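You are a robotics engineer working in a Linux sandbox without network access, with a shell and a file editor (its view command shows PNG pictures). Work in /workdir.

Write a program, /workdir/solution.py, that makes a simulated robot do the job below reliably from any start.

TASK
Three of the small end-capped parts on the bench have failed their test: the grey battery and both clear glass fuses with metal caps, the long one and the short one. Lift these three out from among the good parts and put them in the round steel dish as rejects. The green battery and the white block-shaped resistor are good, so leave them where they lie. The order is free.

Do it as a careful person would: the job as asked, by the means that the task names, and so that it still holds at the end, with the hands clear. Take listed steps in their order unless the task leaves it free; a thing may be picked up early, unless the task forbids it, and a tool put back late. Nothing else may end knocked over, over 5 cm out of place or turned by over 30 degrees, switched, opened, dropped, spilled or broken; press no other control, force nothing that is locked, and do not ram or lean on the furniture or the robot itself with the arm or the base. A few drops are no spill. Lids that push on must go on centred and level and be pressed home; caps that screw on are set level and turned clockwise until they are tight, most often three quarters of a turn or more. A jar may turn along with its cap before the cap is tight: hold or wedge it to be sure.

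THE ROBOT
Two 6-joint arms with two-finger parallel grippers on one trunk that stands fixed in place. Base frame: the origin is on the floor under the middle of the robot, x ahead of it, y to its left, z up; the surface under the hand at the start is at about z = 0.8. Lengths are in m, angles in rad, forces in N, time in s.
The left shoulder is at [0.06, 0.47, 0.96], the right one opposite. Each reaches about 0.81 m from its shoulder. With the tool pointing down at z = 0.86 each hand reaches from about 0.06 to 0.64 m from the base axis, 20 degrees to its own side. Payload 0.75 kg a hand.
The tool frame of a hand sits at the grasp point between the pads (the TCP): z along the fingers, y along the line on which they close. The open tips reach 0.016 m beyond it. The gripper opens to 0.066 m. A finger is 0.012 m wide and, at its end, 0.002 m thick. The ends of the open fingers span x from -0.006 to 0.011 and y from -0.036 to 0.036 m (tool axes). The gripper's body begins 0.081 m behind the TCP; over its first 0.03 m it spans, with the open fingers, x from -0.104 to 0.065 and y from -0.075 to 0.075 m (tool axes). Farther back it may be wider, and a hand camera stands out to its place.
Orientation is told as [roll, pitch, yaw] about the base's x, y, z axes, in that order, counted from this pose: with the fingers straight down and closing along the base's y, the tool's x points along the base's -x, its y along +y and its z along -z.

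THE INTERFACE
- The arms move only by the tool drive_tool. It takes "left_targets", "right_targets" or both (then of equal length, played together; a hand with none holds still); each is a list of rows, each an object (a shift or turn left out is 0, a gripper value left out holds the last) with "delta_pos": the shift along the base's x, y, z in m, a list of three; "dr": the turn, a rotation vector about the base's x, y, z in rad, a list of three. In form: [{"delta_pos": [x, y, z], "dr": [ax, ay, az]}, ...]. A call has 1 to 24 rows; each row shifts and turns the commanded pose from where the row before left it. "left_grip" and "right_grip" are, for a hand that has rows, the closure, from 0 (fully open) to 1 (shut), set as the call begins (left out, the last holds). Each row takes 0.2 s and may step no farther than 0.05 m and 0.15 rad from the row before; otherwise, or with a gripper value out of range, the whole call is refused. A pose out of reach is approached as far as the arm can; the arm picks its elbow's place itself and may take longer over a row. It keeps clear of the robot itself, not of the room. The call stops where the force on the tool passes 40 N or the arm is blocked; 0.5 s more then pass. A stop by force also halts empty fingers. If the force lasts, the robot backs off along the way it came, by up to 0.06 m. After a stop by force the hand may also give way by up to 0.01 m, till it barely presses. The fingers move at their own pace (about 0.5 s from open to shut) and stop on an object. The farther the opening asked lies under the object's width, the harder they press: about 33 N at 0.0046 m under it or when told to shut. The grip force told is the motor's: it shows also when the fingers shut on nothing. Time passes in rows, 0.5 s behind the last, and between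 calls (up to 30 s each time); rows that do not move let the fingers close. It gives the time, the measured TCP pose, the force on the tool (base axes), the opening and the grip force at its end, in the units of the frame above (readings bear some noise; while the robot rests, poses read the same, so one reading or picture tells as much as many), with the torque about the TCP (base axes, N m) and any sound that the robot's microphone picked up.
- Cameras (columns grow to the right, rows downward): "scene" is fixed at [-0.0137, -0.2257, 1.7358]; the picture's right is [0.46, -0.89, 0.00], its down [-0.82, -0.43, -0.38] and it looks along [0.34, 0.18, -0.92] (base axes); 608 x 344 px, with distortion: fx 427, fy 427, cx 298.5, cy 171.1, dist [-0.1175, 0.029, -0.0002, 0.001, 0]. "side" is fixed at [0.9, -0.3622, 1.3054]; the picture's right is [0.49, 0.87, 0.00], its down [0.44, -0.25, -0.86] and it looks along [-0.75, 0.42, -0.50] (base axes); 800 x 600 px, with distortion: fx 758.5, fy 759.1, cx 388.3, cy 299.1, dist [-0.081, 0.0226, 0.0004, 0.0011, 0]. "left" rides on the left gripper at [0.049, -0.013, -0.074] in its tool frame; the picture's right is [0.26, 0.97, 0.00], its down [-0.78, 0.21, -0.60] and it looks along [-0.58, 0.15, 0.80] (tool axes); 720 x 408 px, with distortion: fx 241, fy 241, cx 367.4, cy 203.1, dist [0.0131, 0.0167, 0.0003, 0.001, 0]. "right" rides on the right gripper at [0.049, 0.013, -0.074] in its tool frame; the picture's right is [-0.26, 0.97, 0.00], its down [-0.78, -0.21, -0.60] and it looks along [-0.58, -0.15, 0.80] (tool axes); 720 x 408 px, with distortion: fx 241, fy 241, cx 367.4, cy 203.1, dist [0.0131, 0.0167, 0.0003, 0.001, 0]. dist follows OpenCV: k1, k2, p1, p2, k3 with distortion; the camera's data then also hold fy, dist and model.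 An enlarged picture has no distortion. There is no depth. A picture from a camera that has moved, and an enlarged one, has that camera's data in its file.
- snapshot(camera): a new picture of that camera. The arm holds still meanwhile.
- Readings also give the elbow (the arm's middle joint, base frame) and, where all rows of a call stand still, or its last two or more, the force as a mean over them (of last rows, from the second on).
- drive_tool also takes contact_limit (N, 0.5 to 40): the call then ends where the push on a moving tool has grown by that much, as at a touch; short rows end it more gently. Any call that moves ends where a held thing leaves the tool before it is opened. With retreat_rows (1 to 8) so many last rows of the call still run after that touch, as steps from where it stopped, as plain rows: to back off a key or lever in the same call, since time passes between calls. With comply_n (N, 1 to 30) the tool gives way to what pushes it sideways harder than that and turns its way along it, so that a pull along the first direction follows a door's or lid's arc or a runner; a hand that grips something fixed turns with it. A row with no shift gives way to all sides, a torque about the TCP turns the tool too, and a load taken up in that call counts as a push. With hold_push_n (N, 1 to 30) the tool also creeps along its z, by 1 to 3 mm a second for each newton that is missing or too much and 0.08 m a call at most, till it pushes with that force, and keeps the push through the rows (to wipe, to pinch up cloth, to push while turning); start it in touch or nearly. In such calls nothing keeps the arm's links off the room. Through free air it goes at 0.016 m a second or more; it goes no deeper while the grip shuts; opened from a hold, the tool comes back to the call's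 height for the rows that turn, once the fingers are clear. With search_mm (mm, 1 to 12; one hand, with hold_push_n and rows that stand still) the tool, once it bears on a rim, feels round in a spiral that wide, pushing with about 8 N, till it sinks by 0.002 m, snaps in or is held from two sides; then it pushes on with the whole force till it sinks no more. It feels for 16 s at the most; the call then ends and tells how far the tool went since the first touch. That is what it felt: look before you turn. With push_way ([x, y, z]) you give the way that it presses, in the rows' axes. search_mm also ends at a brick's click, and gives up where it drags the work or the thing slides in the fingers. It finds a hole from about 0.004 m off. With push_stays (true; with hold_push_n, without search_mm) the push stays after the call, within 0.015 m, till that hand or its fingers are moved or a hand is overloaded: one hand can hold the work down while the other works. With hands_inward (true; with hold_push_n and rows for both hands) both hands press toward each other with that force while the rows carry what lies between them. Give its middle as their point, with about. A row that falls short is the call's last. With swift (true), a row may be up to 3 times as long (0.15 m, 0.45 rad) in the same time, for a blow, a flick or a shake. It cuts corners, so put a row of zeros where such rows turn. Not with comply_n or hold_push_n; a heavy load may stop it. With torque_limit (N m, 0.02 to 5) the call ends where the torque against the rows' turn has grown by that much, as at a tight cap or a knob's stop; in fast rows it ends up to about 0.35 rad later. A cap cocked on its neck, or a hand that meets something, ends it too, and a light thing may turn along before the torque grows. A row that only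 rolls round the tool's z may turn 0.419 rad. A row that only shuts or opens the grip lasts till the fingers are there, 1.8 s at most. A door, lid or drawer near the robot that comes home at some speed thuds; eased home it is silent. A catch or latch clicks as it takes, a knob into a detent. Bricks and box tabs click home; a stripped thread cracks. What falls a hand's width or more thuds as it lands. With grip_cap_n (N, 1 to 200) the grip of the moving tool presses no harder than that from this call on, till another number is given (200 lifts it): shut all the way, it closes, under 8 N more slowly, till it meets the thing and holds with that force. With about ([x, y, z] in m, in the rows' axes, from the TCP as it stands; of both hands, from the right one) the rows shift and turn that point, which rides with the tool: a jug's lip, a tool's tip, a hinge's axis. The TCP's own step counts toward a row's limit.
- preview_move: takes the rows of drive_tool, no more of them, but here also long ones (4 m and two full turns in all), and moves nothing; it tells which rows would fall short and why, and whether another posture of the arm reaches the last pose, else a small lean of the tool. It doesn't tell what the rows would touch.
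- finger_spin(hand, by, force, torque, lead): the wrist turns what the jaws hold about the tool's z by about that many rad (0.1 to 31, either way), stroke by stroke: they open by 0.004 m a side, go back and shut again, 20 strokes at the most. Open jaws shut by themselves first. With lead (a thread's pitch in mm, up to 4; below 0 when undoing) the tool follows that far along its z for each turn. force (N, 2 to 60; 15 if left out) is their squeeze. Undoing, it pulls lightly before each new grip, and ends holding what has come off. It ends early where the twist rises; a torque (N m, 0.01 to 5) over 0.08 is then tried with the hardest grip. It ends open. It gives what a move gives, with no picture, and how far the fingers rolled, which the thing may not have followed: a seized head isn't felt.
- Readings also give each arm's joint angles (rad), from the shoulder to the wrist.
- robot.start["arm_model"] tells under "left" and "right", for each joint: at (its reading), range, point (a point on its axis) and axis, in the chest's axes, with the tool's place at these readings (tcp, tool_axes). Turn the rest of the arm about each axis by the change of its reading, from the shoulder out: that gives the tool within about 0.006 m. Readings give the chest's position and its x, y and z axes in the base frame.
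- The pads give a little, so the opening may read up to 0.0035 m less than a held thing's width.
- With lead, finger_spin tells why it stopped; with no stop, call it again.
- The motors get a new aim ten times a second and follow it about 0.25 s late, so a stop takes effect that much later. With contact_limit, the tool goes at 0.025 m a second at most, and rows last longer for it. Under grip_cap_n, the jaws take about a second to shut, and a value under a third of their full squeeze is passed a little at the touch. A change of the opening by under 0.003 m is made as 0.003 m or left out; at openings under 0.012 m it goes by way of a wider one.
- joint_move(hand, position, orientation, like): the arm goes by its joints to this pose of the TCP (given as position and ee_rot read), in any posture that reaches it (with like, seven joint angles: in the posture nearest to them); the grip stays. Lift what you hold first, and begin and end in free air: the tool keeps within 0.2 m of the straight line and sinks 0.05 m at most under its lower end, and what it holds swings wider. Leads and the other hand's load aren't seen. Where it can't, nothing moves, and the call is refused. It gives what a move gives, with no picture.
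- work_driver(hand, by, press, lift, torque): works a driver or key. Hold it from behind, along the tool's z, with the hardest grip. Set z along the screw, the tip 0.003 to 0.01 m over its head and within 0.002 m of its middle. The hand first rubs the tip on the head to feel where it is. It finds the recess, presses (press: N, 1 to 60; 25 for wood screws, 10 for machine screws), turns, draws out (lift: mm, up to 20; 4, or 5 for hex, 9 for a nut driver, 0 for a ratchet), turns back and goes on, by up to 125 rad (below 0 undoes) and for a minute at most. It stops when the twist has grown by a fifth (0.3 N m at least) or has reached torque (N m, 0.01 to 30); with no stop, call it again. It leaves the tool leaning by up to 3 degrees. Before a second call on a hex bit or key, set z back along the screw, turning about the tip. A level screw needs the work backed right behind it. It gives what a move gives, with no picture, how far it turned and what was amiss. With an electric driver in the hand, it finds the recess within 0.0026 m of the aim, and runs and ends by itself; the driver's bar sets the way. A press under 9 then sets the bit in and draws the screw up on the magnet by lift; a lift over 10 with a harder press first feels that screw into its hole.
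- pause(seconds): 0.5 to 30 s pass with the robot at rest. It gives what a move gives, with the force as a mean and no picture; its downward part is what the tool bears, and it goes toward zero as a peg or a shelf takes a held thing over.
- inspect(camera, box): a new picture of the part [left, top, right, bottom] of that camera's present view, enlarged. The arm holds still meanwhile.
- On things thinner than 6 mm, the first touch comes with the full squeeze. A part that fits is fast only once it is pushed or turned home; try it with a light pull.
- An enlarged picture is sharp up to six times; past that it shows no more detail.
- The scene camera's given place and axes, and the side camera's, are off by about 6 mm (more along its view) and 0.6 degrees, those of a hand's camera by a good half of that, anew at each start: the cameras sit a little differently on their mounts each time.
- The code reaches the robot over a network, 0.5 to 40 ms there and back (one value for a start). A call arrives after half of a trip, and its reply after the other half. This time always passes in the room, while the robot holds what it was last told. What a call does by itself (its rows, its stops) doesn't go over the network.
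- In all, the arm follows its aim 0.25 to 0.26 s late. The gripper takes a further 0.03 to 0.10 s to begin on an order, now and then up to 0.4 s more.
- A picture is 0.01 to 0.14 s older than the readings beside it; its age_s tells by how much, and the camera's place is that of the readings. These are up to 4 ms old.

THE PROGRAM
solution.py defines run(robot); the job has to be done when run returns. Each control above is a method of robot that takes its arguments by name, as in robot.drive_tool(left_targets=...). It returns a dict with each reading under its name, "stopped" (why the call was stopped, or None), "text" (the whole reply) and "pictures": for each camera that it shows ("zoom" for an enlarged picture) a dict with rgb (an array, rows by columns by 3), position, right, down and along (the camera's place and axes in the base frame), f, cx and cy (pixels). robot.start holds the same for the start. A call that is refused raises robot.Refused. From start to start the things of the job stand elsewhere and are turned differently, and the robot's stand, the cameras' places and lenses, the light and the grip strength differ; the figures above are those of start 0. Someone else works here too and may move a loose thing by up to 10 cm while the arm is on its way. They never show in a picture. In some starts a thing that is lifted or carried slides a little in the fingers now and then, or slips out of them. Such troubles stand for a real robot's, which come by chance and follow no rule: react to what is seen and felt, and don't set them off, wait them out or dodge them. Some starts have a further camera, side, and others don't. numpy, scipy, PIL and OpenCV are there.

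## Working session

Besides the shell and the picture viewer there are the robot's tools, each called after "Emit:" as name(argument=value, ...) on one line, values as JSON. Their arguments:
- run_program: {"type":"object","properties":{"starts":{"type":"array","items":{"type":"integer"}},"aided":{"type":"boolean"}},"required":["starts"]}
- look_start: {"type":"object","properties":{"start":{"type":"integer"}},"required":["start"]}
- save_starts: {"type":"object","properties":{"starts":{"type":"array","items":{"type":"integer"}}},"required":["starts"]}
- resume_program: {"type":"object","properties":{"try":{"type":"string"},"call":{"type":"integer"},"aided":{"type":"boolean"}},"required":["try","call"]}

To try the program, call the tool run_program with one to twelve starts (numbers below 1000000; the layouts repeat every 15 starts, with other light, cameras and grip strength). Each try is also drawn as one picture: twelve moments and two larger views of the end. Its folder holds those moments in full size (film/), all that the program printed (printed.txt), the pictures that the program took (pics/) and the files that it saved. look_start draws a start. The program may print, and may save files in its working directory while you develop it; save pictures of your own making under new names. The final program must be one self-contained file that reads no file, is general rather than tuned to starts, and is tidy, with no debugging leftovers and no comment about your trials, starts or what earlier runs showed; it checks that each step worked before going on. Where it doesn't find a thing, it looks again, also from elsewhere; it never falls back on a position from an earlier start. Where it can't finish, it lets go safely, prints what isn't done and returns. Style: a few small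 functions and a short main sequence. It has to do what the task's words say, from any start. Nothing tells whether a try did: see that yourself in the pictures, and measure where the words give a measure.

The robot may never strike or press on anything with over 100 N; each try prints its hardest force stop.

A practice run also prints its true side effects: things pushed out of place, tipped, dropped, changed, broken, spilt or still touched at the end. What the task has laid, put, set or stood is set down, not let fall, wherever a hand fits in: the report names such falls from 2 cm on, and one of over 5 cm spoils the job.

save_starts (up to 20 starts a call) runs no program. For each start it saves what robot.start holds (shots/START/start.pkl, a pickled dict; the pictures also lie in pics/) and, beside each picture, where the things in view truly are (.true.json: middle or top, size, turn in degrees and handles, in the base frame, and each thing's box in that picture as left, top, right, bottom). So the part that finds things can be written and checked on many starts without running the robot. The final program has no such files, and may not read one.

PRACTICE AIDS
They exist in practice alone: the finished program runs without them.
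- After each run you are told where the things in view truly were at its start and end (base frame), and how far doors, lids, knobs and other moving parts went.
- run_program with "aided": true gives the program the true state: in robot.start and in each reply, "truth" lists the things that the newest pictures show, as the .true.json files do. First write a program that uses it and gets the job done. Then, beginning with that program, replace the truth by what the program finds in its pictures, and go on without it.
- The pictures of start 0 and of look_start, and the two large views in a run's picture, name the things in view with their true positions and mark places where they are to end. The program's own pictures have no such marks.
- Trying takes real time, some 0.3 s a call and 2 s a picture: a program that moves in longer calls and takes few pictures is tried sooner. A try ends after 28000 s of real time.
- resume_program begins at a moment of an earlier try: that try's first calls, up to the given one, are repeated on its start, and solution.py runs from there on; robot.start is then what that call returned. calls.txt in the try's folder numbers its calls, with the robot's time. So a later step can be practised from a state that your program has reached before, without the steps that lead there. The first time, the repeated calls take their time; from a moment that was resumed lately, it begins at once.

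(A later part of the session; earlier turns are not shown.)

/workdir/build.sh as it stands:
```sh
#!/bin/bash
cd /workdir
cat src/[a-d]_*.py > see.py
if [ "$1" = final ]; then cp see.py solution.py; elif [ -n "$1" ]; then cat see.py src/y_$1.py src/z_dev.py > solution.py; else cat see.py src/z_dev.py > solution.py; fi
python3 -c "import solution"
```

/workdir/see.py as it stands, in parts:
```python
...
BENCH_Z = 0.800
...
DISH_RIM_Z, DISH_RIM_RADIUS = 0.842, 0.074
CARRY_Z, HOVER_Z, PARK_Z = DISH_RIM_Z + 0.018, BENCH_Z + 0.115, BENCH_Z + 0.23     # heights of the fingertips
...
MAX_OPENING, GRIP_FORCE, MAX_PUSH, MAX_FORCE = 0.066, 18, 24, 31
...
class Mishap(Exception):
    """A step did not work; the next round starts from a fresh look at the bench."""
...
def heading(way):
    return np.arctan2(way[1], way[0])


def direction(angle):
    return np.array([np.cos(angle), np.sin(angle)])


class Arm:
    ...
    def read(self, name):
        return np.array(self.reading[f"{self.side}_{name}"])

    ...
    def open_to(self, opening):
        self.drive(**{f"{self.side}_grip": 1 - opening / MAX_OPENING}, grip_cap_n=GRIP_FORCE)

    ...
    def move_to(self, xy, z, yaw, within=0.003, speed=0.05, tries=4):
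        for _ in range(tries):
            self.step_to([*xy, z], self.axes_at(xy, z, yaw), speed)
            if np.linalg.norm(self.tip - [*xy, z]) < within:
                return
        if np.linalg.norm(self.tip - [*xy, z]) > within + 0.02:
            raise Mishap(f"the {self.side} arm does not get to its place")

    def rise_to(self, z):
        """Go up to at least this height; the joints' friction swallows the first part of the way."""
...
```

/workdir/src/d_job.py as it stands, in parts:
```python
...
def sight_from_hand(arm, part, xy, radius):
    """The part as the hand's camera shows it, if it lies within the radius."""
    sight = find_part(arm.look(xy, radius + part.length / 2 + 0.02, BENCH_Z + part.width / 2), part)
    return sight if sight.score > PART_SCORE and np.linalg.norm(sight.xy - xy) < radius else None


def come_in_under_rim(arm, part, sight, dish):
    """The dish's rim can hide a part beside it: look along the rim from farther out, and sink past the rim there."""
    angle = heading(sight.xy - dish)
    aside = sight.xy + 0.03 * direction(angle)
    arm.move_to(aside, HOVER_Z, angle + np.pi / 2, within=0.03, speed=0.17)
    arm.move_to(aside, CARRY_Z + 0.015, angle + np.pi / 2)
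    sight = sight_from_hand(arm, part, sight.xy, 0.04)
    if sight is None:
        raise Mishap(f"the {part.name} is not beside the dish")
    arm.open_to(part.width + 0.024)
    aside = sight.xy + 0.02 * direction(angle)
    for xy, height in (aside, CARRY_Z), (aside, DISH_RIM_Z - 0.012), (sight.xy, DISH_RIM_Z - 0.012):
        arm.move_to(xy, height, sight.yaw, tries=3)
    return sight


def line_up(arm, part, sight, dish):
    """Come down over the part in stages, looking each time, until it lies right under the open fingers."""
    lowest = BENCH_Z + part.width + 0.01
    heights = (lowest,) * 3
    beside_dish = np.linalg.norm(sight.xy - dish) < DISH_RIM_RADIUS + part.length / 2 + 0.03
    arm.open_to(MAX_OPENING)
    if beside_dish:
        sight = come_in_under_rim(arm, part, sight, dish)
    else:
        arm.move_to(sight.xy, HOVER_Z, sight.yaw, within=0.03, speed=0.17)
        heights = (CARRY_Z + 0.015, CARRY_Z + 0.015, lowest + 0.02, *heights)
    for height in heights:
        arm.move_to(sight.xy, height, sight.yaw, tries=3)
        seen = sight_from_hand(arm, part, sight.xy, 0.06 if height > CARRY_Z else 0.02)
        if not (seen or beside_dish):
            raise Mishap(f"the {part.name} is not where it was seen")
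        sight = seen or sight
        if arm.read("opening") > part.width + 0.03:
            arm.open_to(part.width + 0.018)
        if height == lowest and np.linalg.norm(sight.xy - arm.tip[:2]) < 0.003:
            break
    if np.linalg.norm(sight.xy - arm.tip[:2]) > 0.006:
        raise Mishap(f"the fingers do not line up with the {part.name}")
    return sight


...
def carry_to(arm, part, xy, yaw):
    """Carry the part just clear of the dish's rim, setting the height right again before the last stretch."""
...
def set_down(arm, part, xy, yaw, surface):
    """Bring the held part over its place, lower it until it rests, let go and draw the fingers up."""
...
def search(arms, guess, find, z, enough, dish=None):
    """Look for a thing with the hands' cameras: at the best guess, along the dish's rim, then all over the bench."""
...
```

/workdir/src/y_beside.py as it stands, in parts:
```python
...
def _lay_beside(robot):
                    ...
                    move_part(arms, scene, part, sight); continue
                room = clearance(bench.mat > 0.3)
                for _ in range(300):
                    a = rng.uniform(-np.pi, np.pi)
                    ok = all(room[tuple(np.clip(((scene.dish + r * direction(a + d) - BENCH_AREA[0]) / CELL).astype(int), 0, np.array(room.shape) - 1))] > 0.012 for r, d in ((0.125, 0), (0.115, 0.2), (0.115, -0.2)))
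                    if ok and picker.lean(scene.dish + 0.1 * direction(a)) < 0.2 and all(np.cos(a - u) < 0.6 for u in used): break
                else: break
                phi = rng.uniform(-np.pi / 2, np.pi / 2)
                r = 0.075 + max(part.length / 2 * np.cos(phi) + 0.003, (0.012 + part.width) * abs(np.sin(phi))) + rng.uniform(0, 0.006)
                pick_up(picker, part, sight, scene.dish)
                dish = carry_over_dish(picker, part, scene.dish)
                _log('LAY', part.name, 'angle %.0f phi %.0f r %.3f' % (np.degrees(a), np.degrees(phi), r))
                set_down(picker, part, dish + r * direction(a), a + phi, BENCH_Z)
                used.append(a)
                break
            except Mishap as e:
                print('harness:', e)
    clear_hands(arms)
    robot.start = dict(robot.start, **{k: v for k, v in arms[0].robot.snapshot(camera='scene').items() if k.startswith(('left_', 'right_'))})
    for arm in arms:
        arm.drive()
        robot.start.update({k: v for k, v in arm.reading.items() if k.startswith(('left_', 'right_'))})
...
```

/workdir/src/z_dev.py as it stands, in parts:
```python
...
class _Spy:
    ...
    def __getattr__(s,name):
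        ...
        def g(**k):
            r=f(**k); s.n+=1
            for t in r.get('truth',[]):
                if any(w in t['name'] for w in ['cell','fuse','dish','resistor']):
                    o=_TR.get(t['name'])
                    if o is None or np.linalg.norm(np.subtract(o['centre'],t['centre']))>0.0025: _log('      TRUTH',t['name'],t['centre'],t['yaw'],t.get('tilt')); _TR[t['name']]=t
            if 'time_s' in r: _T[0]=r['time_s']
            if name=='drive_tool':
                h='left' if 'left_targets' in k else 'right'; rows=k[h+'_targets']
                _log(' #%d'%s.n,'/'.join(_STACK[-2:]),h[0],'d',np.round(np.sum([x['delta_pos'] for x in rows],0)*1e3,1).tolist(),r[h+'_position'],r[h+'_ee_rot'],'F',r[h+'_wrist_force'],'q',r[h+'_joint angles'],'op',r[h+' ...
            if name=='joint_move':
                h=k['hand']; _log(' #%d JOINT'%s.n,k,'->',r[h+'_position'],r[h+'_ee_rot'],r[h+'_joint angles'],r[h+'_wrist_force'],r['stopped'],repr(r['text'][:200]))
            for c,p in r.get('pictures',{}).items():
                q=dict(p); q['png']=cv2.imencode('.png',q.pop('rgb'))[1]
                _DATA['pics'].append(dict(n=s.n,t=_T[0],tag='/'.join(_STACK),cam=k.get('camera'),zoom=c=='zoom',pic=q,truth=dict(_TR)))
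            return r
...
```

View /workdir/v/m.png

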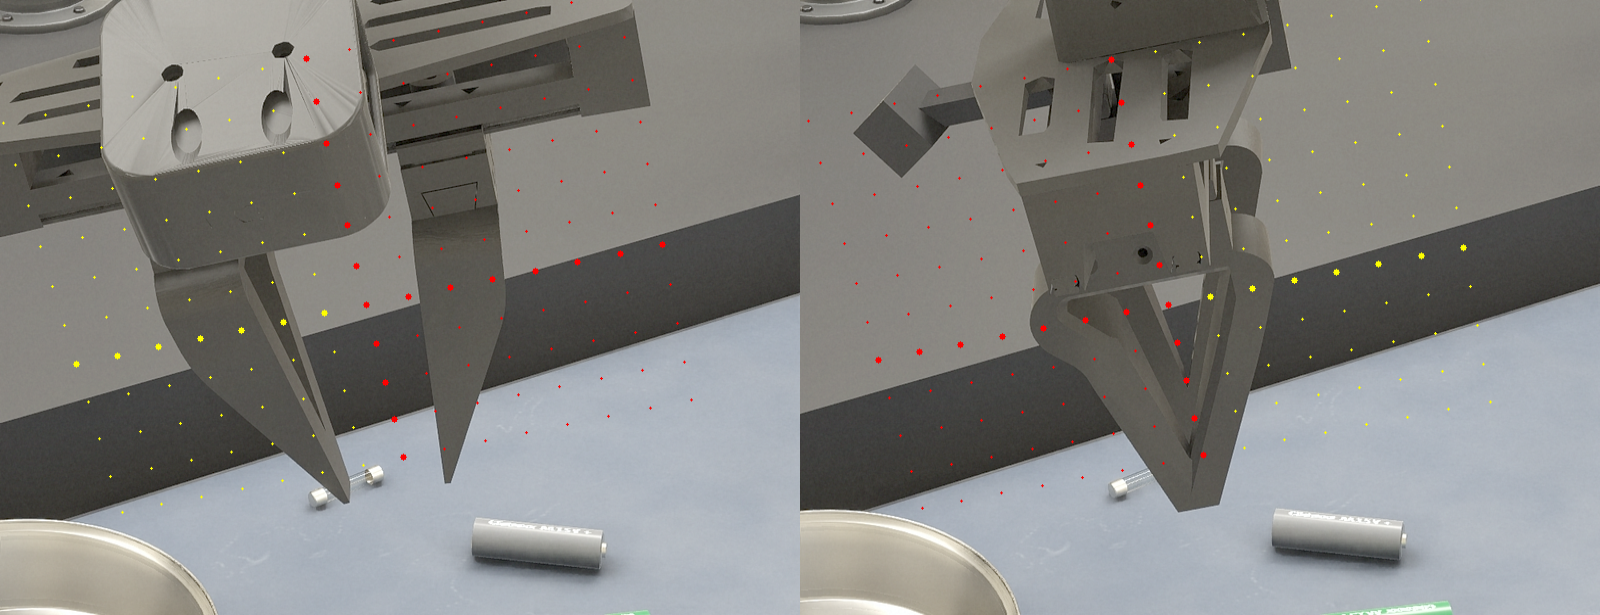

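```bash
cd /workdir && python3 - <<'E'
p='src/d_job.py'; s=open(p).read()
old=s[s.index('def come_in_under_rim('):s.index('    for height in heights:')]
new='''def come_in_under_rim(arm, part, sight, dish, height):
    """Reach a part right beside the dish, whose rim hides it and is in the way of the widening fingers.

    The hand looks along the rim from farther out, sinks there and comes in level, easing the dish aside if need be.
    """
    angle = heading(sight.xy - dish)
    outward = direction(angle)
    arm.move_to(sight.xy + 0.03 * outward, HOVER_Z, angle + np.pi / 2, within=0.03, speed=0.17)
    arm.move_to(sight.xy + 0.03 * outward, CARRY_Z + 0.015, angle + np.pi / 2)
    sight = sight_from_hand(arm, part, sight.xy, 0.04)
    if sight is None:
        raise Mishap(f"the {part.name} is not beside the dish")
    arm.open_to(part.width + 0.02)
    for out, z in (0.03, CARRY_Z), (0.03, height + 0.004), (-0.014, height + 0.004):
        arm.move_to(sight.xy + out * outward, z, sight.yaw, speed=0.04, tries=3)
    return sight


def line_up(arm, part, sight, dish):
    """Come down over the part in stages, looking each time, until it lies right under the open fingers."""
    lowest = BENCH_Z + part.width + 0.01
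    heights = (lowest,) * 3
    beside_dish = np.linalg.norm(sight.xy - dish) < DISH_RIM_RADIUS + 0.044
    arm.open_to(MAX_OPENING)
    if beside_dish:
        sight = come_in_under_rim(arm, part, sight, dish, lowest)
    else:
        arm.move_to(sight.xy, HOVER_Z, sight.yaw, within=0.03, speed=0.17)
        heights = (CARRY_Z + 0.015, CARRY_Z + 0.015, lowest + 0.02, *heights)
'''
s=s.replace(old,new); open(p,'w').write(s)
p='src/z_dev.py'; s=open(p).read()
s=s.replace("if o is None or np.linalg.norm(np.subtract(o['centre'],t['centre']))>0.0025:","if o is None or np.linalg.norm(np.subtract(o['centre'],t['centre']))>0.0025 or 'dish' in t['name'] and abs(o['tilt']-t['tilt'])>1:")
open(p,'w').write(s)
p='src/y_beside.py'; s=open(p).read()
s=s.replace("""                set_down(picker, part, dish + r * direction(a), a + phi, BENCH_Z)
""","""                xy, far = dish + r * direction(a), dish + (r + 0.035) * direction(a)
                carry_to(picker, part, far, a + phi)
                picker.move_to(far, 0.822, a + phi); picker.move_to(xy, 0.822, a + phi, within=0.002); picker.move_to(xy, 0.812, a + phi, tries=2)
                picker.open_to(part.width + 0.006); picker.load = None
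                picker.rise_to(CARRY_Z)
""").replace("(0.012 + part.width) * abs(np.sin(phi))) + rng.uniform(0, 0.006)","(0.008 + part.width) * abs(np.sin(phi))) + rng.uniform(0, 0.004)")
open(p,'w').write(s)
E
cat > t30.py <<'E'
import sys,glob,re,numpy as np
for pat in sys.argv[1:]:
  for f in sorted(glob.glob(f'runs/{pat}/log.txt')):
    L=open(f).read().split('\n'); i=[k for k,l in enumerate(L) if '=== JOB' in l]
    print('==',f.split('/')[1])
    if i:
        T=eval(L[i[0]].split('JOB',1)[1]); d=np.array(T['steel parts dish'][0])
        for k,(c,y) in T.items():
            v=np.array(c)-d; a=np.degrees(np.arctan2(v[1],v[0]))
            if 0<np.hypot(*v[:2])<0.14: print('   %s r %.3f angle %.0f phi %.0f z %.3f'%(k,np.hypot(*v[:2]),a,(y-a+90)%180-90,c[2]))
        print('   dish',d)
    for l in L[i[0] if i else 0:]:
        if re.search(r'MISHAP|TRUTH (steel|green|cement)|\* come_in_under_rim/sight|\* line_up/sight.*None|\* next_reject/search|\* pick_up/touch_down',l): print('  ',re.sub(' +',' ',l)[:130])
E
./build.sh beside
```

```text
(no output)
```

Emit:
run_program(starts=[0,8,9,4], aided=true)

```text
start 0: the program ran to its end; ended at 474 s after 549 calls; force stops 1, the hardest at 40 N; side effects: none; picture: runs/025_start0/film.png
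truly, at the start (base frame, m): grey penlight cell middle [0.312, 0.005, 0.807], turned 51.0 degrees; steel parts dish middle [0.317, -0.208, 0.821], turned 155.0 degrees; long glass fuse middle [0.238, -0.039, 0.803], turned -84.0 degrees; short glass fuse middle [0.415, -0.034, 0.803], turned 109.0 degrees; green penlight cell middle [0.367, -0.011, 0.807], turned -110.0 degrees; cement power resistor middle [0.425, 0.178, 0.804], turned 152.0 degrees; pen click button middle [0.491, 0.101, 0.804], slid to -0.0 (shut 0.0, open 0.006); ballpoint pen middle [0.558, 0.116, 0.811], turned -167.0 degrees; red lead alligator clip middle [0.538, 0.173, 0.803], turned -104.0 degrees; calculator clear key middle [0.491, -0.091, 0.816], slid to -0.0 (shut 0.0, open 0.002); calculator one key middle [0.514, -0.091, 0.816], slid to -0.0 (shut 0.0, open 0.002); red lead clip jaw middle [0.557, 0.162, 0.804], turned to 0.1 degrees (shut 0.0, open 21.0); calculator zero key middle [0.491, -0.114, 0.816], slid to -0.0 (shut 0.0, open 0.002); supply wire middle [0.582, 0.158, 0.807], turned -90.0 degrees; calculator four key middle [0.536, -0.091, 0.816], slid to -0.0 (shut 0.0, open 0.002); large unused loop jumper middle [0.601, 0.087, 0.813], turned -90.0 degrees
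truly, at the end (base frame, m): grey penlight cell middle [0.293, -0.197, 0.821], turned 50.0 degrees; steel parts dish middle [0.306, -0.215, 0.821], turned 156.0 degrees; long glass fuse middle [0.298, -0.239, 0.817], turned -136.0 degrees; short glass fuse middle [0.328, -0.229, 0.817], turned 42.0 degrees; green penlight cell middle [0.367, -0.011, 0.807], turned -110.0 degrees; cement power resistor middle [0.425, 0.178, 0.804], turned 152.0 degrees; red meter lead middle [0.57, -0.542, 0.806]; black meter lead middle [0.576, -0.544, 0.806]; pliers middle [0.58, 0.762, 0.808], turned -10.0 degrees; red meter probe middle [0.596, -0.54, 0.806], turned -90.0 degrees; red meter lead plug middle [0.556, -0.363, 0.84], turned -90.0 degrees; black meter probe middle [0.596, -0.485, 0.806], turned -90.0 degrees; red supply lead middle [0.561, 0.388, 0.814]; black meter lead plug middle [0.556, -0.337, 0.84], turned -90.0 degrees
truly, parts that move: pen click button slides from 0 (shut) to 6 (open) mm: -0 at the start, -0 to -0 on the way, -0 at the end; calculator clear key slides from 0 (shut) to 2 (open) mm: -0 at the start, -0 to -0 on the way, -0 at the end; calculator one key slides from 0 (shut) to 2 (open) mm: -0 at the start, -0 to -0 on the way, -0 at the end; red lead clip jaw turns from 0 (shut) to 21 (open) degrees: 0.1 at the start, 0.1 to 0.1 on the way, 0.1 at the end; calculator zero key slides from 0 (shut) to 2 (open) mm: -0 at the start, -0 to -0 on the way, -0 at the end; calculator four key slides from 0 (shut) to 2 (open) mm: -0 at the start, -0 to -0 on the way, -0 at the end; calculator plus key slides from 0 (shut) to 2 (open) mm: -0 at the start, -0 to -0 on the way, -0 at the end; calculator equals key slides from 0 (shut) to 2 (open) mm: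 -0 at the start, -0 to -0 on the way, -0 at the end
harness: the long fuse is not where it was seen
harness: right arm: stopped in row 1 (right hand): the force on the tool passed its limit at 40 N (the readings are from after the stop); the commanded pose is now the measured one
The grey battery and both fuses lie in the dish.

start 8: the program ran to its end; ended at 313 s after 387 calls; force stops 0; side effects: none; picture: runs/025_start8/film.png
truly, at the start (base frame, m): grey penlight cell middle [0.343, -0.03, 0.807], turned -96.0 degrees; steel parts dish middle [0.328, -0.35, 0.821], turned -19.0 degrees; long glass fuse middle [0.329, -0.231, 0.803], turned 2.0 degrees; short glass fuse middle [0.382, -0.205, 0.803], turned 115.0 degrees; green penlight cell middle [0.491, -0.041, 0.807], turned 59.0 degrees; cement power resistor middle [0.267, -0.046, 0.804], turned -113.0 degrees; pen click button middle [0.541, 0.051, 0.804], slid to -0.0 (shut 0.0, open 0.006); red meter lead plug middle [0.606, -0.413, 0.84], turned -90.0 degrees; calculator clear key middle [0.541, -0.14, 0.816], slid to -0.0 (shut 0.0, open 0.002); black meter lead plug middle [0.606, -0.387, 0.84], turned -90.0 degrees; calculator zero key middle [0.541, -0.163, 0.816], slid to -0.0 (shut 0.0, open 0.002); calculator one key middle [0.564, -0.14, 0.816], slid to -0.0 (shut 0.0, open 0.002); calculator equals key middle [0.541, -0.186, 0.816], slid to -0.0 (shut 0.0, open 0.002); calculator two key middle [0.564, -0.163, 0.816], slid to -0.0 (shut 0.0, open 0.002); calculator plus key middle [0.541, -0.209, 0.816], slid to -0.0 (shut 0.0, open 0.002); calculator three key middle [0.564, -0.186, 0.816], slid to -0.0 (shut 0.0, open 0.002)
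truly, at the end (base frame, m): grey penlight cell middle [0.287, -0.364, 0.821], turned 21.0 degrees; steel parts dish middle [0.279, -0.354, 0.821], turned -20.0 degrees; long glass fuse middle [0.267, -0.329, 0.817], turned 33.0 degrees; short glass fuse middle [0.298, -0.329, 0.817], turned 29.0 degrees; green penlight cell middle [0.491, -0.041, 0.807], turned 59.0 degrees; cement power resistor middle [0.267, -0.046, 0.804], turned -113.0 degrees; red meter lead middle [0.62, -0.592, 0.806]; black meter lead middle [0.626, -0.594, 0.806]; red meter lead plug middle [0.606, -0.413, 0.84], turned -90.0 degrees; pliers middle [0.63, 0.712, 0.808], turned -10.0 degrees; black meter lead plug middle [0.606, -0.387, 0.84], turned -90.0 degrees; red meter probe middle [0.646, -0.59, 0.806], turned -90.0 degrees; black meter probe middle [0.646, -0.535, 0.806], turned -90.0 degrees
truly, parts that move: pen click button slides from 0 (shut) to 6 (open) mm: -0 at the start, -0 to -0 on the way, -0 at the end; calculator clear key slides from 0 (shut) to 2 (open) mm: -0 at the start, -0 to -0 on the way, -0 at the end; calculator zero key slides from 0 (shut) to 2 (open) mm: -0 at the start, -0 to -0 on the way, -0 at the end; calculator one key slides from 0 (shut) to 2 (open) mm: -0 at the start, -0 to -0 on the way, -0 at the end; calculator equals key slides from 0 (shut) to 2 (open) mm: -0 at the start, -0 to -0 on the way, -0 at the end; calculator two key slides from 0 (shut) to 2 (open) mm: -0 at the start, -0 to -0 on the way, -0 at the end; calculator plus key slides from 0 (shut) to 2 (open) mm: -0 at the start, -0 to -0 on the way, -0 at the end; calculator three key slides from 0 (shut) to 2 (open) mm: -0 at the start, -0 to -0 on the way, -0 at the end
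The grey battery and both fuses lie in the dish.

start 9: the program ran to its end; ended at 1207 s after 1407 calls; force stops 0; side effects: none; picture: runs/025_start9/film.png
truly, at the start (base frame, m): grey penlight cell middle [0.47, -0.025, 0.807], turned 82.0 degrees; steel parts dish middle [0.423, -0.308, 0.821], turned -6.0 degrees; long glass fuse middle [0.42, -0.095, 0.803], turned -100.0 degrees; short glass fuse middle [0.486, -0.203, 0.803], turned 67.0 degrees; green penlight cell middle [0.405, 0.008, 0.807], turned 176.0 degrees; cement power resistor middle [0.318, -0.011, 0.804], turned -141.0 degrees; pen click button middle [0.541, 0.101, 0.804], slid to -0.0 (shut 0.0, open 0.006); red meter lead plug middle [0.606, -0.363, 0.84], turned -90.0 degrees; black meter lead plug middle [0.606, -0.337, 0.84], turned -90.0 degrees; calculator clear key middle [0.541, -0.091, 0.816], slid to -0.0 (shut 0.0, open 0.002); calculator zero key middle [0.541, -0.114, 0.816], slid to -0.0 (shut 0.0, open 0.002); calculator one key middle [0.564, -0.091, 0.816], slid to -0.0 (shut 0.0, open 0.002); ballpoint pen middle [0.608, 0.116, 0.811], turned -167.0 degrees; red lead alligator clip middle [0.588, 0.173, 0.803], turned -104.0 degrees; calculator equals key middle [0.541, -0.137, 0.816], slid to -0.0 (shut 0.0, open 0.002); calculator two key middle [0.564, -0.114, 0.816], slid to -0.0 (shut 0.0, open 0.002)
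truly, at the end (base frame, m): grey penlight cell middle [0.569, -0.008, 0.807], turned 149.0 degrees; steel parts dish middle [0.416, -0.288, 0.821], turned -13.0 degrees; long glass fuse middle [0.429, -0.316, 0.817], turned -156.0 degrees; short glass fuse middle [0.347, -0.263, 0.803], turned -36.0 degrees; green penlight cell middle [0.405, 0.008, 0.807], turned 176.0 degrees; cement power resistor middle [0.318, -0.011, 0.804], turned -141.0 degrees; red meter lead middle [0.619, -0.542, 0.806]; black meter lead middle [0.626, -0.544, 0.806]; red meter probe middle [0.646, -0.54, 0.806], turned -90.0 degrees; pliers middle [0.63, 0.762, 0.808], turned -10.0 degrees; red meter lead plug middle [0.606, -0.363, 0.84], turned -90.0 degrees
truly, parts that move: pen click button slides from 0 (shut) to 6 (open) mm: -0 at the start, -0 to -0 on the way, -0 at the end; calculator clear key slides from 0 (shut) to 2 (open) mm: -0 at the start, -0 to -0 on the way, -0 at the end; calculator zero key slides from 0 (shut) to 2 (open) mm: -0 at the start, -0 to -0 on the way, -0 at the end; calculator one key slides from 0 (shut) to 2 (open) mm: -0 at the start, -0 to -0 on the way, -0 at the end; calculator equals key slides from 0 (shut) to 2 (open) mm: -0 at the start, -0 to -0 on the way, -0 at the end; calculator two key slides from 0 (shut) to 2 (open) mm: -0 at the start, -0 to -0 on the way, -0 at the end; multimeter selector turns from 0 (shut) to 120 (open) degrees: 0 at the start, 0 to 0 on the way, 0 at the end; calculator plus key slides from 0 (shut) to 2 (open) mm: -0 at the start, -0 to -0 on the way, -0 at the end
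harness: the grey battery is not where it was seen
Looking again: the left arm does not get to its place.
Looking again: the left arm does not get to its place.
Looking again: the left arm does not get to its place.
Looking again: the left arm does not get to its place.
Looking again: the left arm does not get to its place.
Looking again: the left arm does not rise.
Looking again: the left arm does not get to its place.
Looking again: the left arm does not get to its place.
Looking again: the left arm does not get to its place.
Looking again: the fingers do not get down beside the grey battery.
Looking again: the left arm does not get to its place.
Looking again: the left arm does not get to its place.
Looking again: the left arm does not get to its place.
Looking again: the left arm does not get to its place.
Looking again: the left arm does not get to its place.
Looking again: the left arm does not get to its place.
Looking again: the left arm does not get to its place.
Not done: not seen to arrive in the dish: grey battery, short fuse.

start 4: the program ran to its end; ended at 353 s after 424 calls; force stops 0; side effects: dish was pushed out of place; picture: runs/025_start4/film.png
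truly, at the start (base frame, m): grey penlight cell middle [0.447, 0.267, 0.807], turned 168.0 degrees; steel parts dish middle [0.342, -0.093, 0.821], turned -66.0 degrees; long glass fuse middle [0.37, 0.216, 0.803], turned -84.0 degrees; short glass fuse middle [0.379, 0.128, 0.803], turned -101.0 degrees; green penlight cell middle [0.29, 0.13, 0.807], turned 77.0 degrees; cement power resistor middle [0.393, 0.323, 0.804], turned -160.0 degrees; calculator clear key middle [0.541, -0.091, 0.816], slid to -0.0 (shut 0.0, open 0.002); calculator zero key middle [0.541, -0.114, 0.816], slid to -0.0 (shut 0.0, open 0.002); calculator equals key middle [0.541, -0.137, 0.816], slid to -0.0 (shut 0.0, open 0.002); calculator plus key middle [0.541, -0.16, 0.816], slid to -0.0 (shut 0.0, open 0.002); calculator one key middle [0.564, -0.091, 0.816], slid to -0.0 (shut 0.0, open 0.002); red supply lead middle [0.611, 0.388, 0.814]; calculator two key middle [0.564, -0.114, 0.816], slid to -0.0 (shut 0.0, open 0.002); calculator three key middle [0.564, -0.137, 0.816], slid to -0.0 (shut 0.0, open 0.002); calculator minus key middle [0.564, -0.16, 0.816], slid to -0.0 (shut 0.0, open 0.002); calculator four key middle [0.586, -0.091, 0.816], slid to -0.0 (shut 0.0, open 0.002)
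truly, at the end (base frame, m): grey penlight cell middle [0.321, -0.002, 0.821], turned 31.0 degrees; steel parts dish middle [0.303, -0.023, 0.821], turned -112.0 degrees; long glass fuse middle [0.28, -0.036, 0.817], turned -73.0 degrees; short glass fuse middle [0.333, -0.033, 0.817], turned -69.0 degrees; green penlight cell middle [0.29, 0.13, 0.807], turned 77.0 degrees; cement power resistor middle [0.393, 0.323, 0.804], turned -160.0 degrees; red meter lead middle [0.619, -0.542, 0.806]; black meter lead middle [0.626, -0.544, 0.806]; red meter probe middle [0.646, -0.54, 0.806], turned -90.0 degrees; pliers middle [0.63, 0.762, 0.808], turned -10.0 degrees; black meter probe middle [0.646, -0.485, 0.806], turned -90.0 degrees; red supply lead middle [0.611, 0.388, 0.814]
truly, parts that move: calculator clear key slides from 0 (shut) to 2 (open) mm: -0 at the start, -0 to -0 on the way, -0 at the end; calculator zero key slides from 0 (shut) to 2 (open) mm: -0 at the start, -0 to -0 on the way, -0 at the end; calculator equals key slides from 0 (shut) to 2 (open) mm: -0 at the start, -0 to -0 on the way, -0 at the end; calculator plus key slides from 0 (shut) to 2 (open) mm: -0 at the start, -0 to -0 on the way, -0 at the end; calculator one key slides from 0 (shut) to 2 (open) mm: -0 at the start, -0 to -0 on the way, -0 at the end; calculator two key slides from 0 (shut) to 2 (open) mm: -0 at the start, -0 to -0 on the way, -0 at the end; calculator three key slides from 0 (shut) to 2 (open) mm: -0 at the start, -0 to -0 on the way, -0 at the end; calculator minus key slides from 0 (shut) to 2 (open) mm: -0 at the start, -0 to -0 on the way, -0 at the end
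harness: left arm: stopped in row 5 (left hand): the held thing left the tool; the commanded pose is now the measured one
Not done: not seen to arrive in the dish: grey battery.
```

```bash
cd /workdir && python3 t30.py '025_*'
```

```text
== 025_start0
   grey penlight cell r 0.095 angle 65 phi -38 z 0.807
   long glass fuse r 0.098 angle -15 phi 27 z 0.803
   short glass fuse r 0.092 angle -84 phi -1 z 0.803
   dish [ 0.319 -0.204  0.821]
    272.9 * come_in_under_rim/sight_from_hand short fuse xy [0.3308, -0.2956] yaw 96 score 1.00 tip [0.3342, -0.332, 0.8734]
    281.9 TRUTH steel parts dish [0.319, -0.199, 0.821] 158.0 0
    293.8 * pick_up/touch_down True tip [0.3289, -0.2938, 0.8005]
    358.1 * next_reject/search xy [0.364, -0.1142] yaw 18 score 0.58
    366.1 * come_in_under_rim/sight_from_hand grey battery xy [0.3598, -0.1136] yaw 24 score 0.72 tip [0.3743, -0.0874, 0.8711]
    372.9 TRUTH steel parts dish [0.306, -0.214, 0.821] 156.0 0
    386.9 * pick_up/touch_down True tip [0.3582, -0.117, 0.8005]
    424.0 * come_in_under_rim/sight_from_hand long fuse xy [0.4168, -0.2296] yaw 12 score 1.00 tip [0.4457, -0.2404, 0.8691]
    449.6 * pick_up/touch_down True tip [0.415, -0.2348, 0.8002]
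== 025_start4
   grey penlight cell r 0.026 angle 59 phi -26 z 0.821
   long glass fuse r 0.096 angle 25 phi -32 z 0.803
   dish [ 0.317 -0.022  0.821]
    162.7 * come_in_under_rim/sight_from_hand long fuse xy [0.3992, -0.0008] yaw 0 score 0.99 tip [0.4312, 0.0436, 0.8749]
    169.8 TRUTH steel parts dish [0.304, -0.023, 0.821] -111.0 0
    180.4 * pick_up/touch_down True tip [0.3997, 0.0109, 0.8031]
    230.8 * pick_up/touch_down True tip [0.3718, 0.1218, 0.8012]
    351.0 * next_reject/search None
== 025_start8
   grey penlight cell r 0.109 angle 13 phi -76 z 0.807
   long glass fuse r 0.090 angle -49 phi -70 z 0.803
   short glass fuse r 0.106 angle 87 phi 55 z 0.803
   dish [ 0.315 -0.352  0.821]
    176.5 * come_in_under_rim/sight_from_hand grey battery xy [0.419, -0.3274] yaw 120 score 0.98 tip [0.4503, -0.3124, 0.8738]
    181.2 TRUTH steel parts dish [0.307, -0.355, 0.821] -21.0 0
    182.9 TRUTH steel parts dish [0.303, -0.355, 0.821] -20.0 0
    195.2 * pick_up/touch_down True tip [0.4184, -0.3259, 0.8008]
    225.4 * come_in_under_rim/sight_from_hand long fuse xy [0.3712, -0.4184] yaw 66 score 0.98 tip [0.3949, -0.4283, 0.8734]
    230.0 TRUTH steel parts dish [0.289, -0.343, 0.821] -20.0 0
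    231.7 TRUTH steel parts dish [0.285, -0.339, 0.821] -18.0 0
    240.9 * pick_up/touch_down True tip [0.3748, -0.4196, 0.8003]
    275.1 * come_in_under_rim/sight_from_hand short fuse xy [0.3188, -0.2412] yaw 138 score 0.99 tip [0.3299, -0.2099, 0.8722]
    280.4 TRUTH steel parts dish [0.279, -0.351, 0.821] -19.0 0
    282.1 TRUTH steel parts dish [0.279, -0.354, 0.821] -20.0 0
    290.7 * pick_up/touch_down True tip [0.3201, -0.241, 0.8011]
== 025_start9
   long glass fuse r 0.089 angle -63 phi 58 z 0.803
   short glass fuse r 0.096 angle 149 phi -5 z 0.803
   dish [ 0.43  -0.312  0.821]
    160.5 * pick_up/touch_down True tip [0.544, -0.009, 0.8063]
    169.3 ! MISHAP the left arm does not get to its place
    225.2 * pick_up/touch_down True tip [0.5439, -0.0113, 0.8066]
    234.2 ! MISHAP the left arm does not get to its place
    288.9 * pick_up/touch_down True tip [0.5439, -0.0097, 0.8056]
    297.4 ! MISHAP the left arm does not get to its place
    332.8 * come_in_under_rim/sight_from_hand long fuse xy [0.4688, -0.3944] yaw 174 score 0.99 tip [0.4811, -0.4208, 0.8749]
    337.8 TRUTH steel parts dish [0.421, -0.297, 0.821] -13.0 0
    339.5 TRUTH steel parts dish [0.417, -0.288, 0.821] -13.0 0
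    351.1 * pick_up/touch_down True tip [0.4681, -0.3909, 0.8004]
    403.3 * pick_up/touch_down True tip [0.5512, -0.0075, 0.8056]
    415.4 ! MISHAP the left arm does not get to its place
    472.5 * pick_up/touch_down True tip [0.5549, -0.0082, 0.8055]
    484.8 ! MISHAP the left arm does not get to its place
    491.1 ! MISHAP the left arm does not rise
    546.3 * pick_up/touch_down True tip [0.5633, -0.0096, 0.8046]
    555.4 ! MISHAP the left arm does not get to its place
    610.9 * pick_up/touch_down True tip [0.5612, -0.007, 0.8046]
    620.0 ! MISHAP the left arm does not get to its place
    678.5 * pick_up/touch_down True tip [0.5623, -0.0094, 0.8045]
    687.5 ! MISHAP the left arm does not get to its place
    739.1 * pick_up/touch_down False tip [0.5565, -0.0084, 0.8121]
    739.1 ! MISHAP the fingers do not get down beside the grey battery
    772.3 * pick_up/touch_down True tip [0.5596, -0.0106, 0.8045]
    781.2 ! MISHAP the left arm does not get to its place
    832.8 * pick_up/touch_down True tip [0.5597, -0.0103, 0.8045]
    841.7 ! MISHAP the left arm does not get to its place
    896.4 * pick_up/touch_down True tip [0.5625, -0.0124, 0.8046]
    905.2 ! MISHAP the left arm does not get to its place
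    967.2 * pick_up/touch_down True tip [0.5638, -0.0096, 0.8046]
    976.1 ! MISHAP the left arm does not get to its place
   1039.2 * pick_up/touch_down True tip [0.5648, -0.0084, 0.8045]
   1048.0 ! MISHAP the left arm does not get to its place
   1104.6 * pick_up/touch_down True tip [0.5692, -0.0093, 0.8046]
   1113.5 ! MISHAP the left arm does not get to its place
   1174.9 * pick_up/touch_down True tip [0.5703, -0.0073, 0.8056]
   1183.5 ! MISHAP the left arm does not get to its place
```

```bash
cd /workdir && grep -n "TRUTH steel\|LAY\|MISHAP" runs/025_start4/log.txt | cut -c1-140; echo; awk '$1>150 && $1<185' runs/025_start9/log.txt | grep -v "touch_down l\|find_" | sed 's/  */ /g' | cut -c1-220
```

```text
2:   0.0       TRUTH steel parts dish [0.342, -0.093, 0.821] -66.0 0
54:  37.6 ! MISHAP left arm: stopped in row 5 (left hand): the held thing left the tool; the commanded pose is now the measured one
106:  75.5 LAY grey battery angle 97 phi -59 r 0.097
108:  75.5       TRUTH steel parts dish [0.317, -0.023, 0.821] -109.0 0
113:  79.0       TRUTH steel parts dish [0.319, -0.019, 0.826] -109.0 7
118:  81.2       TRUTH steel parts dish [0.318, -0.017, 0.828] -110.0 10
122:  82.9       TRUTH steel parts dish [0.317, -0.022, 0.821] -109.0 0
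182: 128.7 LAY long fuse angle 28 phi -25 r 0.093
231: 169.8       TRUTH steel parts dish [0.304, -0.023, 0.821] -111.0 0

 150.8 #194 pick_up/line_up l d [-0.1, 0.9, -32.8] [0.544, -0.0052, 0.8644] [-0.322, -0.574, -0.22] F [1.0, 0.4, 5.0] q [0.777, 0.88, 0.0, 0.967, -0.005, 0.648, 0.464] op 0.031 0.1 
 151.5 #195 pick_up/line_up l d [-2.3, 1.2, -5.5] [0.542, -0.0044, 0.857] [-0.326, -0.567, -0.216] F [0.7, -1.2, 3.4] q [0.777, 0.881, 0.0, 0.986, 0.003, 0.63, 0.461] op 0.031 0.0 
 151.5 * line_up/sight_from_hand grey battery xy [0.5442, -0.0094] yaw 162 score 0.87 tip [0.5456, -0.0104, 0.8421]
 152.6 #197 pick_up/line_up l d [-1.3, 1.0, -18.1] [0.5405, -0.0029, 0.8409] [-0.326, -0.565, -0.217] F [4.9, -4.9, 4.9] q [0.777, 0.897, 0.0, 1.014, 0.005, 0.588, 0.461] op 0.031 0.2 
 152.6 * line_up/sight_from_hand grey battery xy [0.5432, -0.0096] yaw 162 score 0.82 tip [0.544, -0.0089, 0.826]
 159.0 #206 touch_down/ease_off l d [0.0, 0.0, 10.7] [0.5421, -0.0044, 0.8213] [-0.316, -0.552, -0.22] F [-9.3, 10.8, 2.0] q [0.778, 0.944, 0.0, 0.981, 0.0, 0.59, 0.466] op 0.0304 0.0 
 159.8 #207 touch_down/ease_off l d [0.0, 0.0, 3.0] [0.5413, -0.0038, 0.8214] [-0.311, -0.544, -0.221] F [-11.5, 11.2, 1.9] q [0.778, 0.944, 0.0, 0.977, 0.0, 0.6, 0.468] op 0.0306 0.1 
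 160.5 #208 touch_down/ease_off l d [0.0, 0.0, 3.0] [0.5408, -0.0033, 0.8214] [-0.307, -0.539, -0.223] F [-12.1, 10.7, -0.3] q [0.778, 0.944, 0.0, 0.976, 0.0, 0.609, 0.468] op 0.0307 0.0 
 160.5 * pick_up/touch_down True tip [0.544, -0.009, 0.8063]
 160.5 * pick_up/sight_from_hand grey battery xy [0.5442, -0.011] yaw 162 score 0.64 tip [0.544, -0.009, 0.8063]
 161.9 #210 grip/open_to l d [0.0, 0.0, 0.0] [0.5399, -0.0042, 0.8214] [-0.307, -0.54, -0.228] F [4.8, -4.0, 1.5] q [0.778, 0.944, 0.0, 0.976, 0.005, 0.609, 0.461] op 0.0133 14.1 
 162.7 #211 pick_up/grip l d [0.0, 0.0, 0.0] [0.5399, -0.0042, 0.8214] [-0.309, -0.538, -0.228] F [4.5, -4.3, 0.8] q [0.778, 0.944, 0.0, 0.976, 0.007, 0.609, 0.459] op 0.0133 14.2 
 162.7 TRUTH grey penlight cell [0.537, -0.009, 0.838] 161.0 46
 164.2 #212 pick_up/rise_to l d [0.0, -0.0, 55.7] [0.5379, -0.0016, 0.8524] [-0.281, -0.506, -0.241] F [-2.8, 3.1, -8.9] q [0.778, 0.909, 0.0, 0.922, 0.0, 0.738, 0.464] op 0.0132 14.4 
 164.2 TRUTH grey penlight cell [0.54, -0.013, 0.862] 161.0 45
 165.4 #213 pick_up/rise_to l d [2.0, -2.6, 24.7] [0.5412, -0.0052, 0.8764] [-0.306, -0.536, -0.227] F [-2.9, 2.8, -8.4] q [0.778, 0.88, 0.0, 0.908, 0.003, 0.745, 0.464] op 0.0132 13.8 
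 165.4 TRUTH grey penlight cell [0.507, -0.103, 0.898] 139.0 53
 166.9 #214 carry_over_dish/carry_to l d [-75.2, -172.1, 13.8] [0.5068, -0.0954, 0.9122] [-0.152, -0.665, -0.686] F [-11.0, 15.0, -0.8] q [0.897, 1.148, 0.0, 0.293, 0.024, 1.023, 0.152] op 0.0132 13.8 
 166.9 TRUTH grey penlight cell [0.504, -0.107, 0.897] 138.0 54
 167.8 #215 carry_over_dish/carry_to l d [-40.8, -81.9, -22.0] [0.5034, -0.0992, 0.9111] [-0.145, -0.667, -0.703] F [-3.2, 6.1, 2.5] q [0.902, 1.166, 0.0, 0.262, 0.024, 1.037, 0.143] op 0.0132 14.3 
 167.8 TRUTH grey penlight cell [0.502, -0.108, 0.894] 138.0 54
 168.5 #216 carry_over_dish/carry_to l d [-37.4, -78.1, -20.9] [0.5016, -0.0998, 0.908] [-0.134, -0.663, -0.715] F [-8.4, 8.8, -0.2] q [0.908, 1.166, 0.0, 0.271, 0.019, 1.031, 0.14] op 0.0132 14.1 
 169.3 #217 carry_over_dish/carry_to l d [-35.6, -77.5, -17.8] [0.5004, -0.1012, 0.9095] [-0.125, -0.667, -0.735] F [-5.9, 9.3, 1.1] q [0.909, 1.173, 0.0, 0.25, 0.019, 1.044, 0.126] op 0.0132 14.4 
 169.3 ! MISHAP the left arm does not get to its place
 169.3 TRUTH grey penlight cell [0.499, -0.108, 0.895] 137.0 55
 170.2 #218 clear_hands/rise_to l d [0.0, 0.0, 12.0] [0.4987, -0.0999, 0.9088] [-0.122, -0.653, -0.738] F [1.4, -1.4, -1.6] q [0.911, 1.176, 0.0, 0.241, 0.019, 1.063, 0.126] op 0.0132 14.0 
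 170.9 #219 clear_hands/rise_to l d [1.7, -1.3, 12.7] [0.4986, -0.0999, 0.9088] [-0.122, -0.653, -0.738] F [2.4, -1.4, -2.1] q [0.911, 1.176, 0.0, 0.241, 0.019, 1.063, 0.126] op 0.0132 13.7 
 170.9 TRUTH grey penlight cell [0.498, -0.108, 0.907] 137.0 54
 171.9 #220 clear_hands/rise_to l d [1.8, -1.3, 12.7] [0.498, -0.0994, 0.9206] [-0.124, -0.662, -0.738] F [-2.3, 3.5, -1.5] q [0.911, 1.164, 0.0, 0.227, 0.019, 1.079, 0.126] op 0.0132 14.0 
 171.9 TRUTH grey penlight cell [0.537, -0.015, 0.865] 161.0 45
 173.7 #221 set_down/carry_to l d [41.7, 95.8, -30.7] [0.5372, -0.0063, 0.8789] [-0.307, -0.558, -0.228] F [18.9, -20.0, -3.3] q [0.787, 0.855, 0.0, 0.956, -0.017, 0.702, 0.48] op 0.0132 14.2 
 173.7 TRUTH grey penlight cell [0.54, -0.012, 0.876] 161.0 44
 174.5 #222 set_down/carry_to l d [2.5, 2.7, 11.0] [0.5409, -0.0037, 0.8906] [-0.323, -0.569, -0.216] F [19.9, -20.6, -2.2] q [0.778, 0.836, 0.0, 0.958, -0.003, 0.702, 0.468] op 0.0132 14.3 
 174.5 TRUTH grey penlight cell [0.54, -0.013, 0.86] 161.0 43
 176.0 #223 clear_hands/set_down l d [-1.2, 0.1, -47.0] [0.5407, -0.0043, 0.8742] [-0.351, -0.597, -0.202] F [3.9, -4.9, 6.7] q [0.778, 0.836, 0.0, 1.031, 0.002, 0.593, 0.464] op 0.0132 14.4 
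 176.0 TRUTH grey penlight cell [0.537, -0.01, 0.824] 161.0 44
 177.4 #224 clear_hands/set_down l d [-1.0, 0.7, -30.6] [0.5377, -0.0013, 0.8379] [-0.323, -0.558, -0.218] F [-15.0, 13.9, 2.1] q [0.778, 0.892, 0.0, 1.03, 0.003, 0.585, 0.463] op 0.0132 13.8 
 177.4 TRUTH grey penlight cell [0.537, -0.01, 0.82] 161.0 44
 178.1 TRUTH grey penlight cell [0.538, -0.011, 0.816] 160.0 45
 179.6 TRUTH grey penlight cell [0.538, -0.012, 0.811] 161.0 44
 180.4 TRUTH grey penlight cell [0.539, -0.012, 0.808] 160.0 44
 181.1 TRUTH grey penlight cell [0.542, -0.014, 0.809] 160.0 44
 181.9 TRUTH grey penlight cell [0.54, -0.014, 0.807] 159.0 45
 184.1 TRUTH grey penlight cell [0.542, -0.016, 0.807] 159.0 45
```

```bash
cd /workdir && sed -n 95,125p runs/025_start4/log.txt | sed 's/  */ /g; s/ q \[[^]]*\]//' | cut -c1-200; grep -l "TRUTH steel" runs/*/log.txt | while read f; do n=$(grep -c "TRUTH steel" $f); [ $n -gt 1 ] && echo $f $(grep "TRUTH steel" $f | sed -n '1p;$p' | sed 's/TRUTH steel parts dish//'); done | grep -v "02[25]_"
```

```text
 69.1 #96 pick_up/rise_to l d [-0.0, 0.0, 59.9] [0.4436, 0.2736, 0.8601] [0.017, 0.049, -0.105] F [-0.7, 0.4, -9.3] op 0.013 17.5 
 69.1 TRUTH grey penlight cell [0.448, 0.277, 0.866] 168.0 45
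 70.0 #97 pick_up/rise_to l d [4.6, -2.5, 17.9] [0.4493, 0.27, 0.8778] [0.002, 0.014, -0.103] F [-0.8, 0.2, -9.7] op 0.013 16.7 
 70.0 TRUTH grey penlight cell [0.383, 0.062, 0.884] 112.0 45
 72.7 #98 carry_over_dish/carry_to l d [-74.6, -219.9, 4.3] [0.3781, 0.0503, 0.8983] [-0.021, -0.042, -1.089] F [-14.9, 18.6, -2.1] op 0.013 17.3 
 72.7 TRUTH grey penlight cell [0.342, -0.05, 0.862] 111.0 43
 74.4 #99 carry_over_dish/carry_to l d [-43.3, -110.4, -15.7] [0.3353, -0.0585, 0.8806] [-0.001, -0.243, -1.101] F [-11.4, 22.4, 0.1] op 0.013 17.3 
 74.4 * carry_over_dish/find_dish xy [0.338, -0.1012] yaw 0 score 0.43
 74.4 TRUTH grey penlight cell [0.335, -0.072, 0.865] 109.0 44
 75.5 #101 carry_over_dish/carry_to l d [-8.8, -19.1, 3.5] [0.3274, -0.0796, 0.8846] [0.007, -0.317, -1.117] F [-3.8, 8.5, 2.0] op 0.013 17.1 
 75.5 * carry_over_dish/find_dish xy [0.3368, -0.1064] yaw 0 score 0.39
 75.5 LAY grey battery angle 97 phi -59 r 0.097
 75.5 TRUTH grey penlight cell [0.324, 0.028, 0.847] 32.0 51
 75.5 TRUTH steel parts dish [0.317, -0.023, 0.821] -109.0 0
 78.3 #103 carry_to l d [-10.2, 102.1, -8.6] [0.3132, 0.0177, 0.8616] [-0.036, -0.026, -2.468] F [11.2, -23.5, -3.3] op 0.013 17.6 
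 78.3 TRUTH grey penlight cell [0.331, 0.037, 0.858] 32.0 50
 79.0 #104 carry_to l d [4.0, 4.8, 14.4] [0.3201, 0.0264, 0.873] [-0.021, 0.005, -2.473] F [13.5, -22.1, -2.3] op 0.013 17.3 
 79.0 TRUTH grey penlight cell [0.331, 0.032, 0.839] 32.0 49
 79.0 TRUTH steel parts dish [0.319, -0.019, 0.826] -109.0 7
 80.3 #105 l d [-2.9, -3.9, -35.0] [0.3198, 0.0223, 0.8529] [0.032, 0.0, -2.473] F [8.5, -13.5, 3.8] op 0.0132 17.8 
 80.3 TRUTH grey penlight cell [0.326, 0.032, 0.832] 32.0 50
 81.2 #106 l d [-2.6, 0.2, -14.9] [0.3147, 0.0217, 0.8458] [0.016, -0.004, -2.478] F [-10.1, 16.2, 1.1] op 0.013 17.7 
 81.2 TRUTH grey penlight cell [0.325, 0.031, 0.828] 32.0 51
 81.2 TRUTH steel parts dish [0.318, -0.017, 0.828] -110.0 10
 82.2 #107 l d [2.5, 0.8, -7.8] [0.3145, 0.0206, 0.8415] [0.0, -0.004, -2.471] F [-7.6, 10.9, 7.6] op 0.013 17.7 
 82.9 #108 l d [2.7, 1.9, -3.5] [0.3153, 0.019, 0.8414] [0.009, -0.007, -2.473] F [-2.3, -4.5, 12.9] op 0.013 17.3 
 82.9 TRUTH grey penlight cell [0.339, 0.005, 0.821] 33.0 49
 82.9 TRUTH steel parts dish [0.317, -0.022, 0.821] -109.0 0
 84.2 #109 l d [6.3, -31.3, -3.4] [0.3284, -0.0052, 0.8332] [-0.007, 0.009, -2.463] F [-12.5, 22.4, 5.2] op 0.013 17.3 
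 84.2 TRUTH grey penlight cell [0.333, -0.001, 0.821] 33.0 49
 85.1 #110 l d [-6.8, -7.1, 4.8] [0.3221, -0.0112, 0.8331] [-0.009, 0.009, -2.465] F [-12.1, 23.3, 1.4] op 0.013 17.1 
runs/005_start4/log.txt 0.0 [0.342, -0.093, 0.821] -66.0 0 344.6 [0.357, -0.045, 0.821] -49.0 0
runs/005_start7/log.txt 0.0 [0.323, -0.299, 0.821] 149.0 0 125.8 [0.325, -0.302, 0.821] 149.0 0
runs/006_start10/log.txt 0.0 [0.275, -0.255, 0.821] 86.0 0 201.6 [0.277, -0.258, 0.821] 87.0 0
runs/007_start10/log.txt 0.0 [0.275, -0.255, 0.821] 86.0 0 203.6 [0.277, -0.257, 0.821] 85.0 0
runs/007_start20/log.txt 0.0 [0.407, -0.217, 0.821] -179.0 0 186.9 [0.409, -0.22, 0.821] -179.0 0
runs/008_start25/log.txt 0.0 [0.275, -0.255, 0.821] 86.0 0 108.6 [0.277, -0.257, 0.821] 86.0 0
runs/008_start37/log.txt 0.0 [0.323, -0.299, 0.821] 149.0 0 172.0 [0.325, -0.302, 0.821] 146.0 0
runs/015_start123/log.txt 0.0 [0.35, -0.339, 0.821] -102.0 0 185.1 [0.347, -0.336, 0.821] -101.0 0
runs/015_start511/log.txt 0.0 [0.431, 0.056, 0.821] -47.0 0 124.7 [0.429, 0.054, 0.821] -47.0 0
runs/016_start543/log.txt 0.0 [0.35, -0.339, 0.821] -102.0 0 141.9 [0.348, -0.337, 0.821] -103.0 0
runs/019_start133/log.txt 0.0 [0.399, -0.086, 0.821] 179.0 0 311.8 [0.397, -0.084, 0.821] 180.0 0
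```

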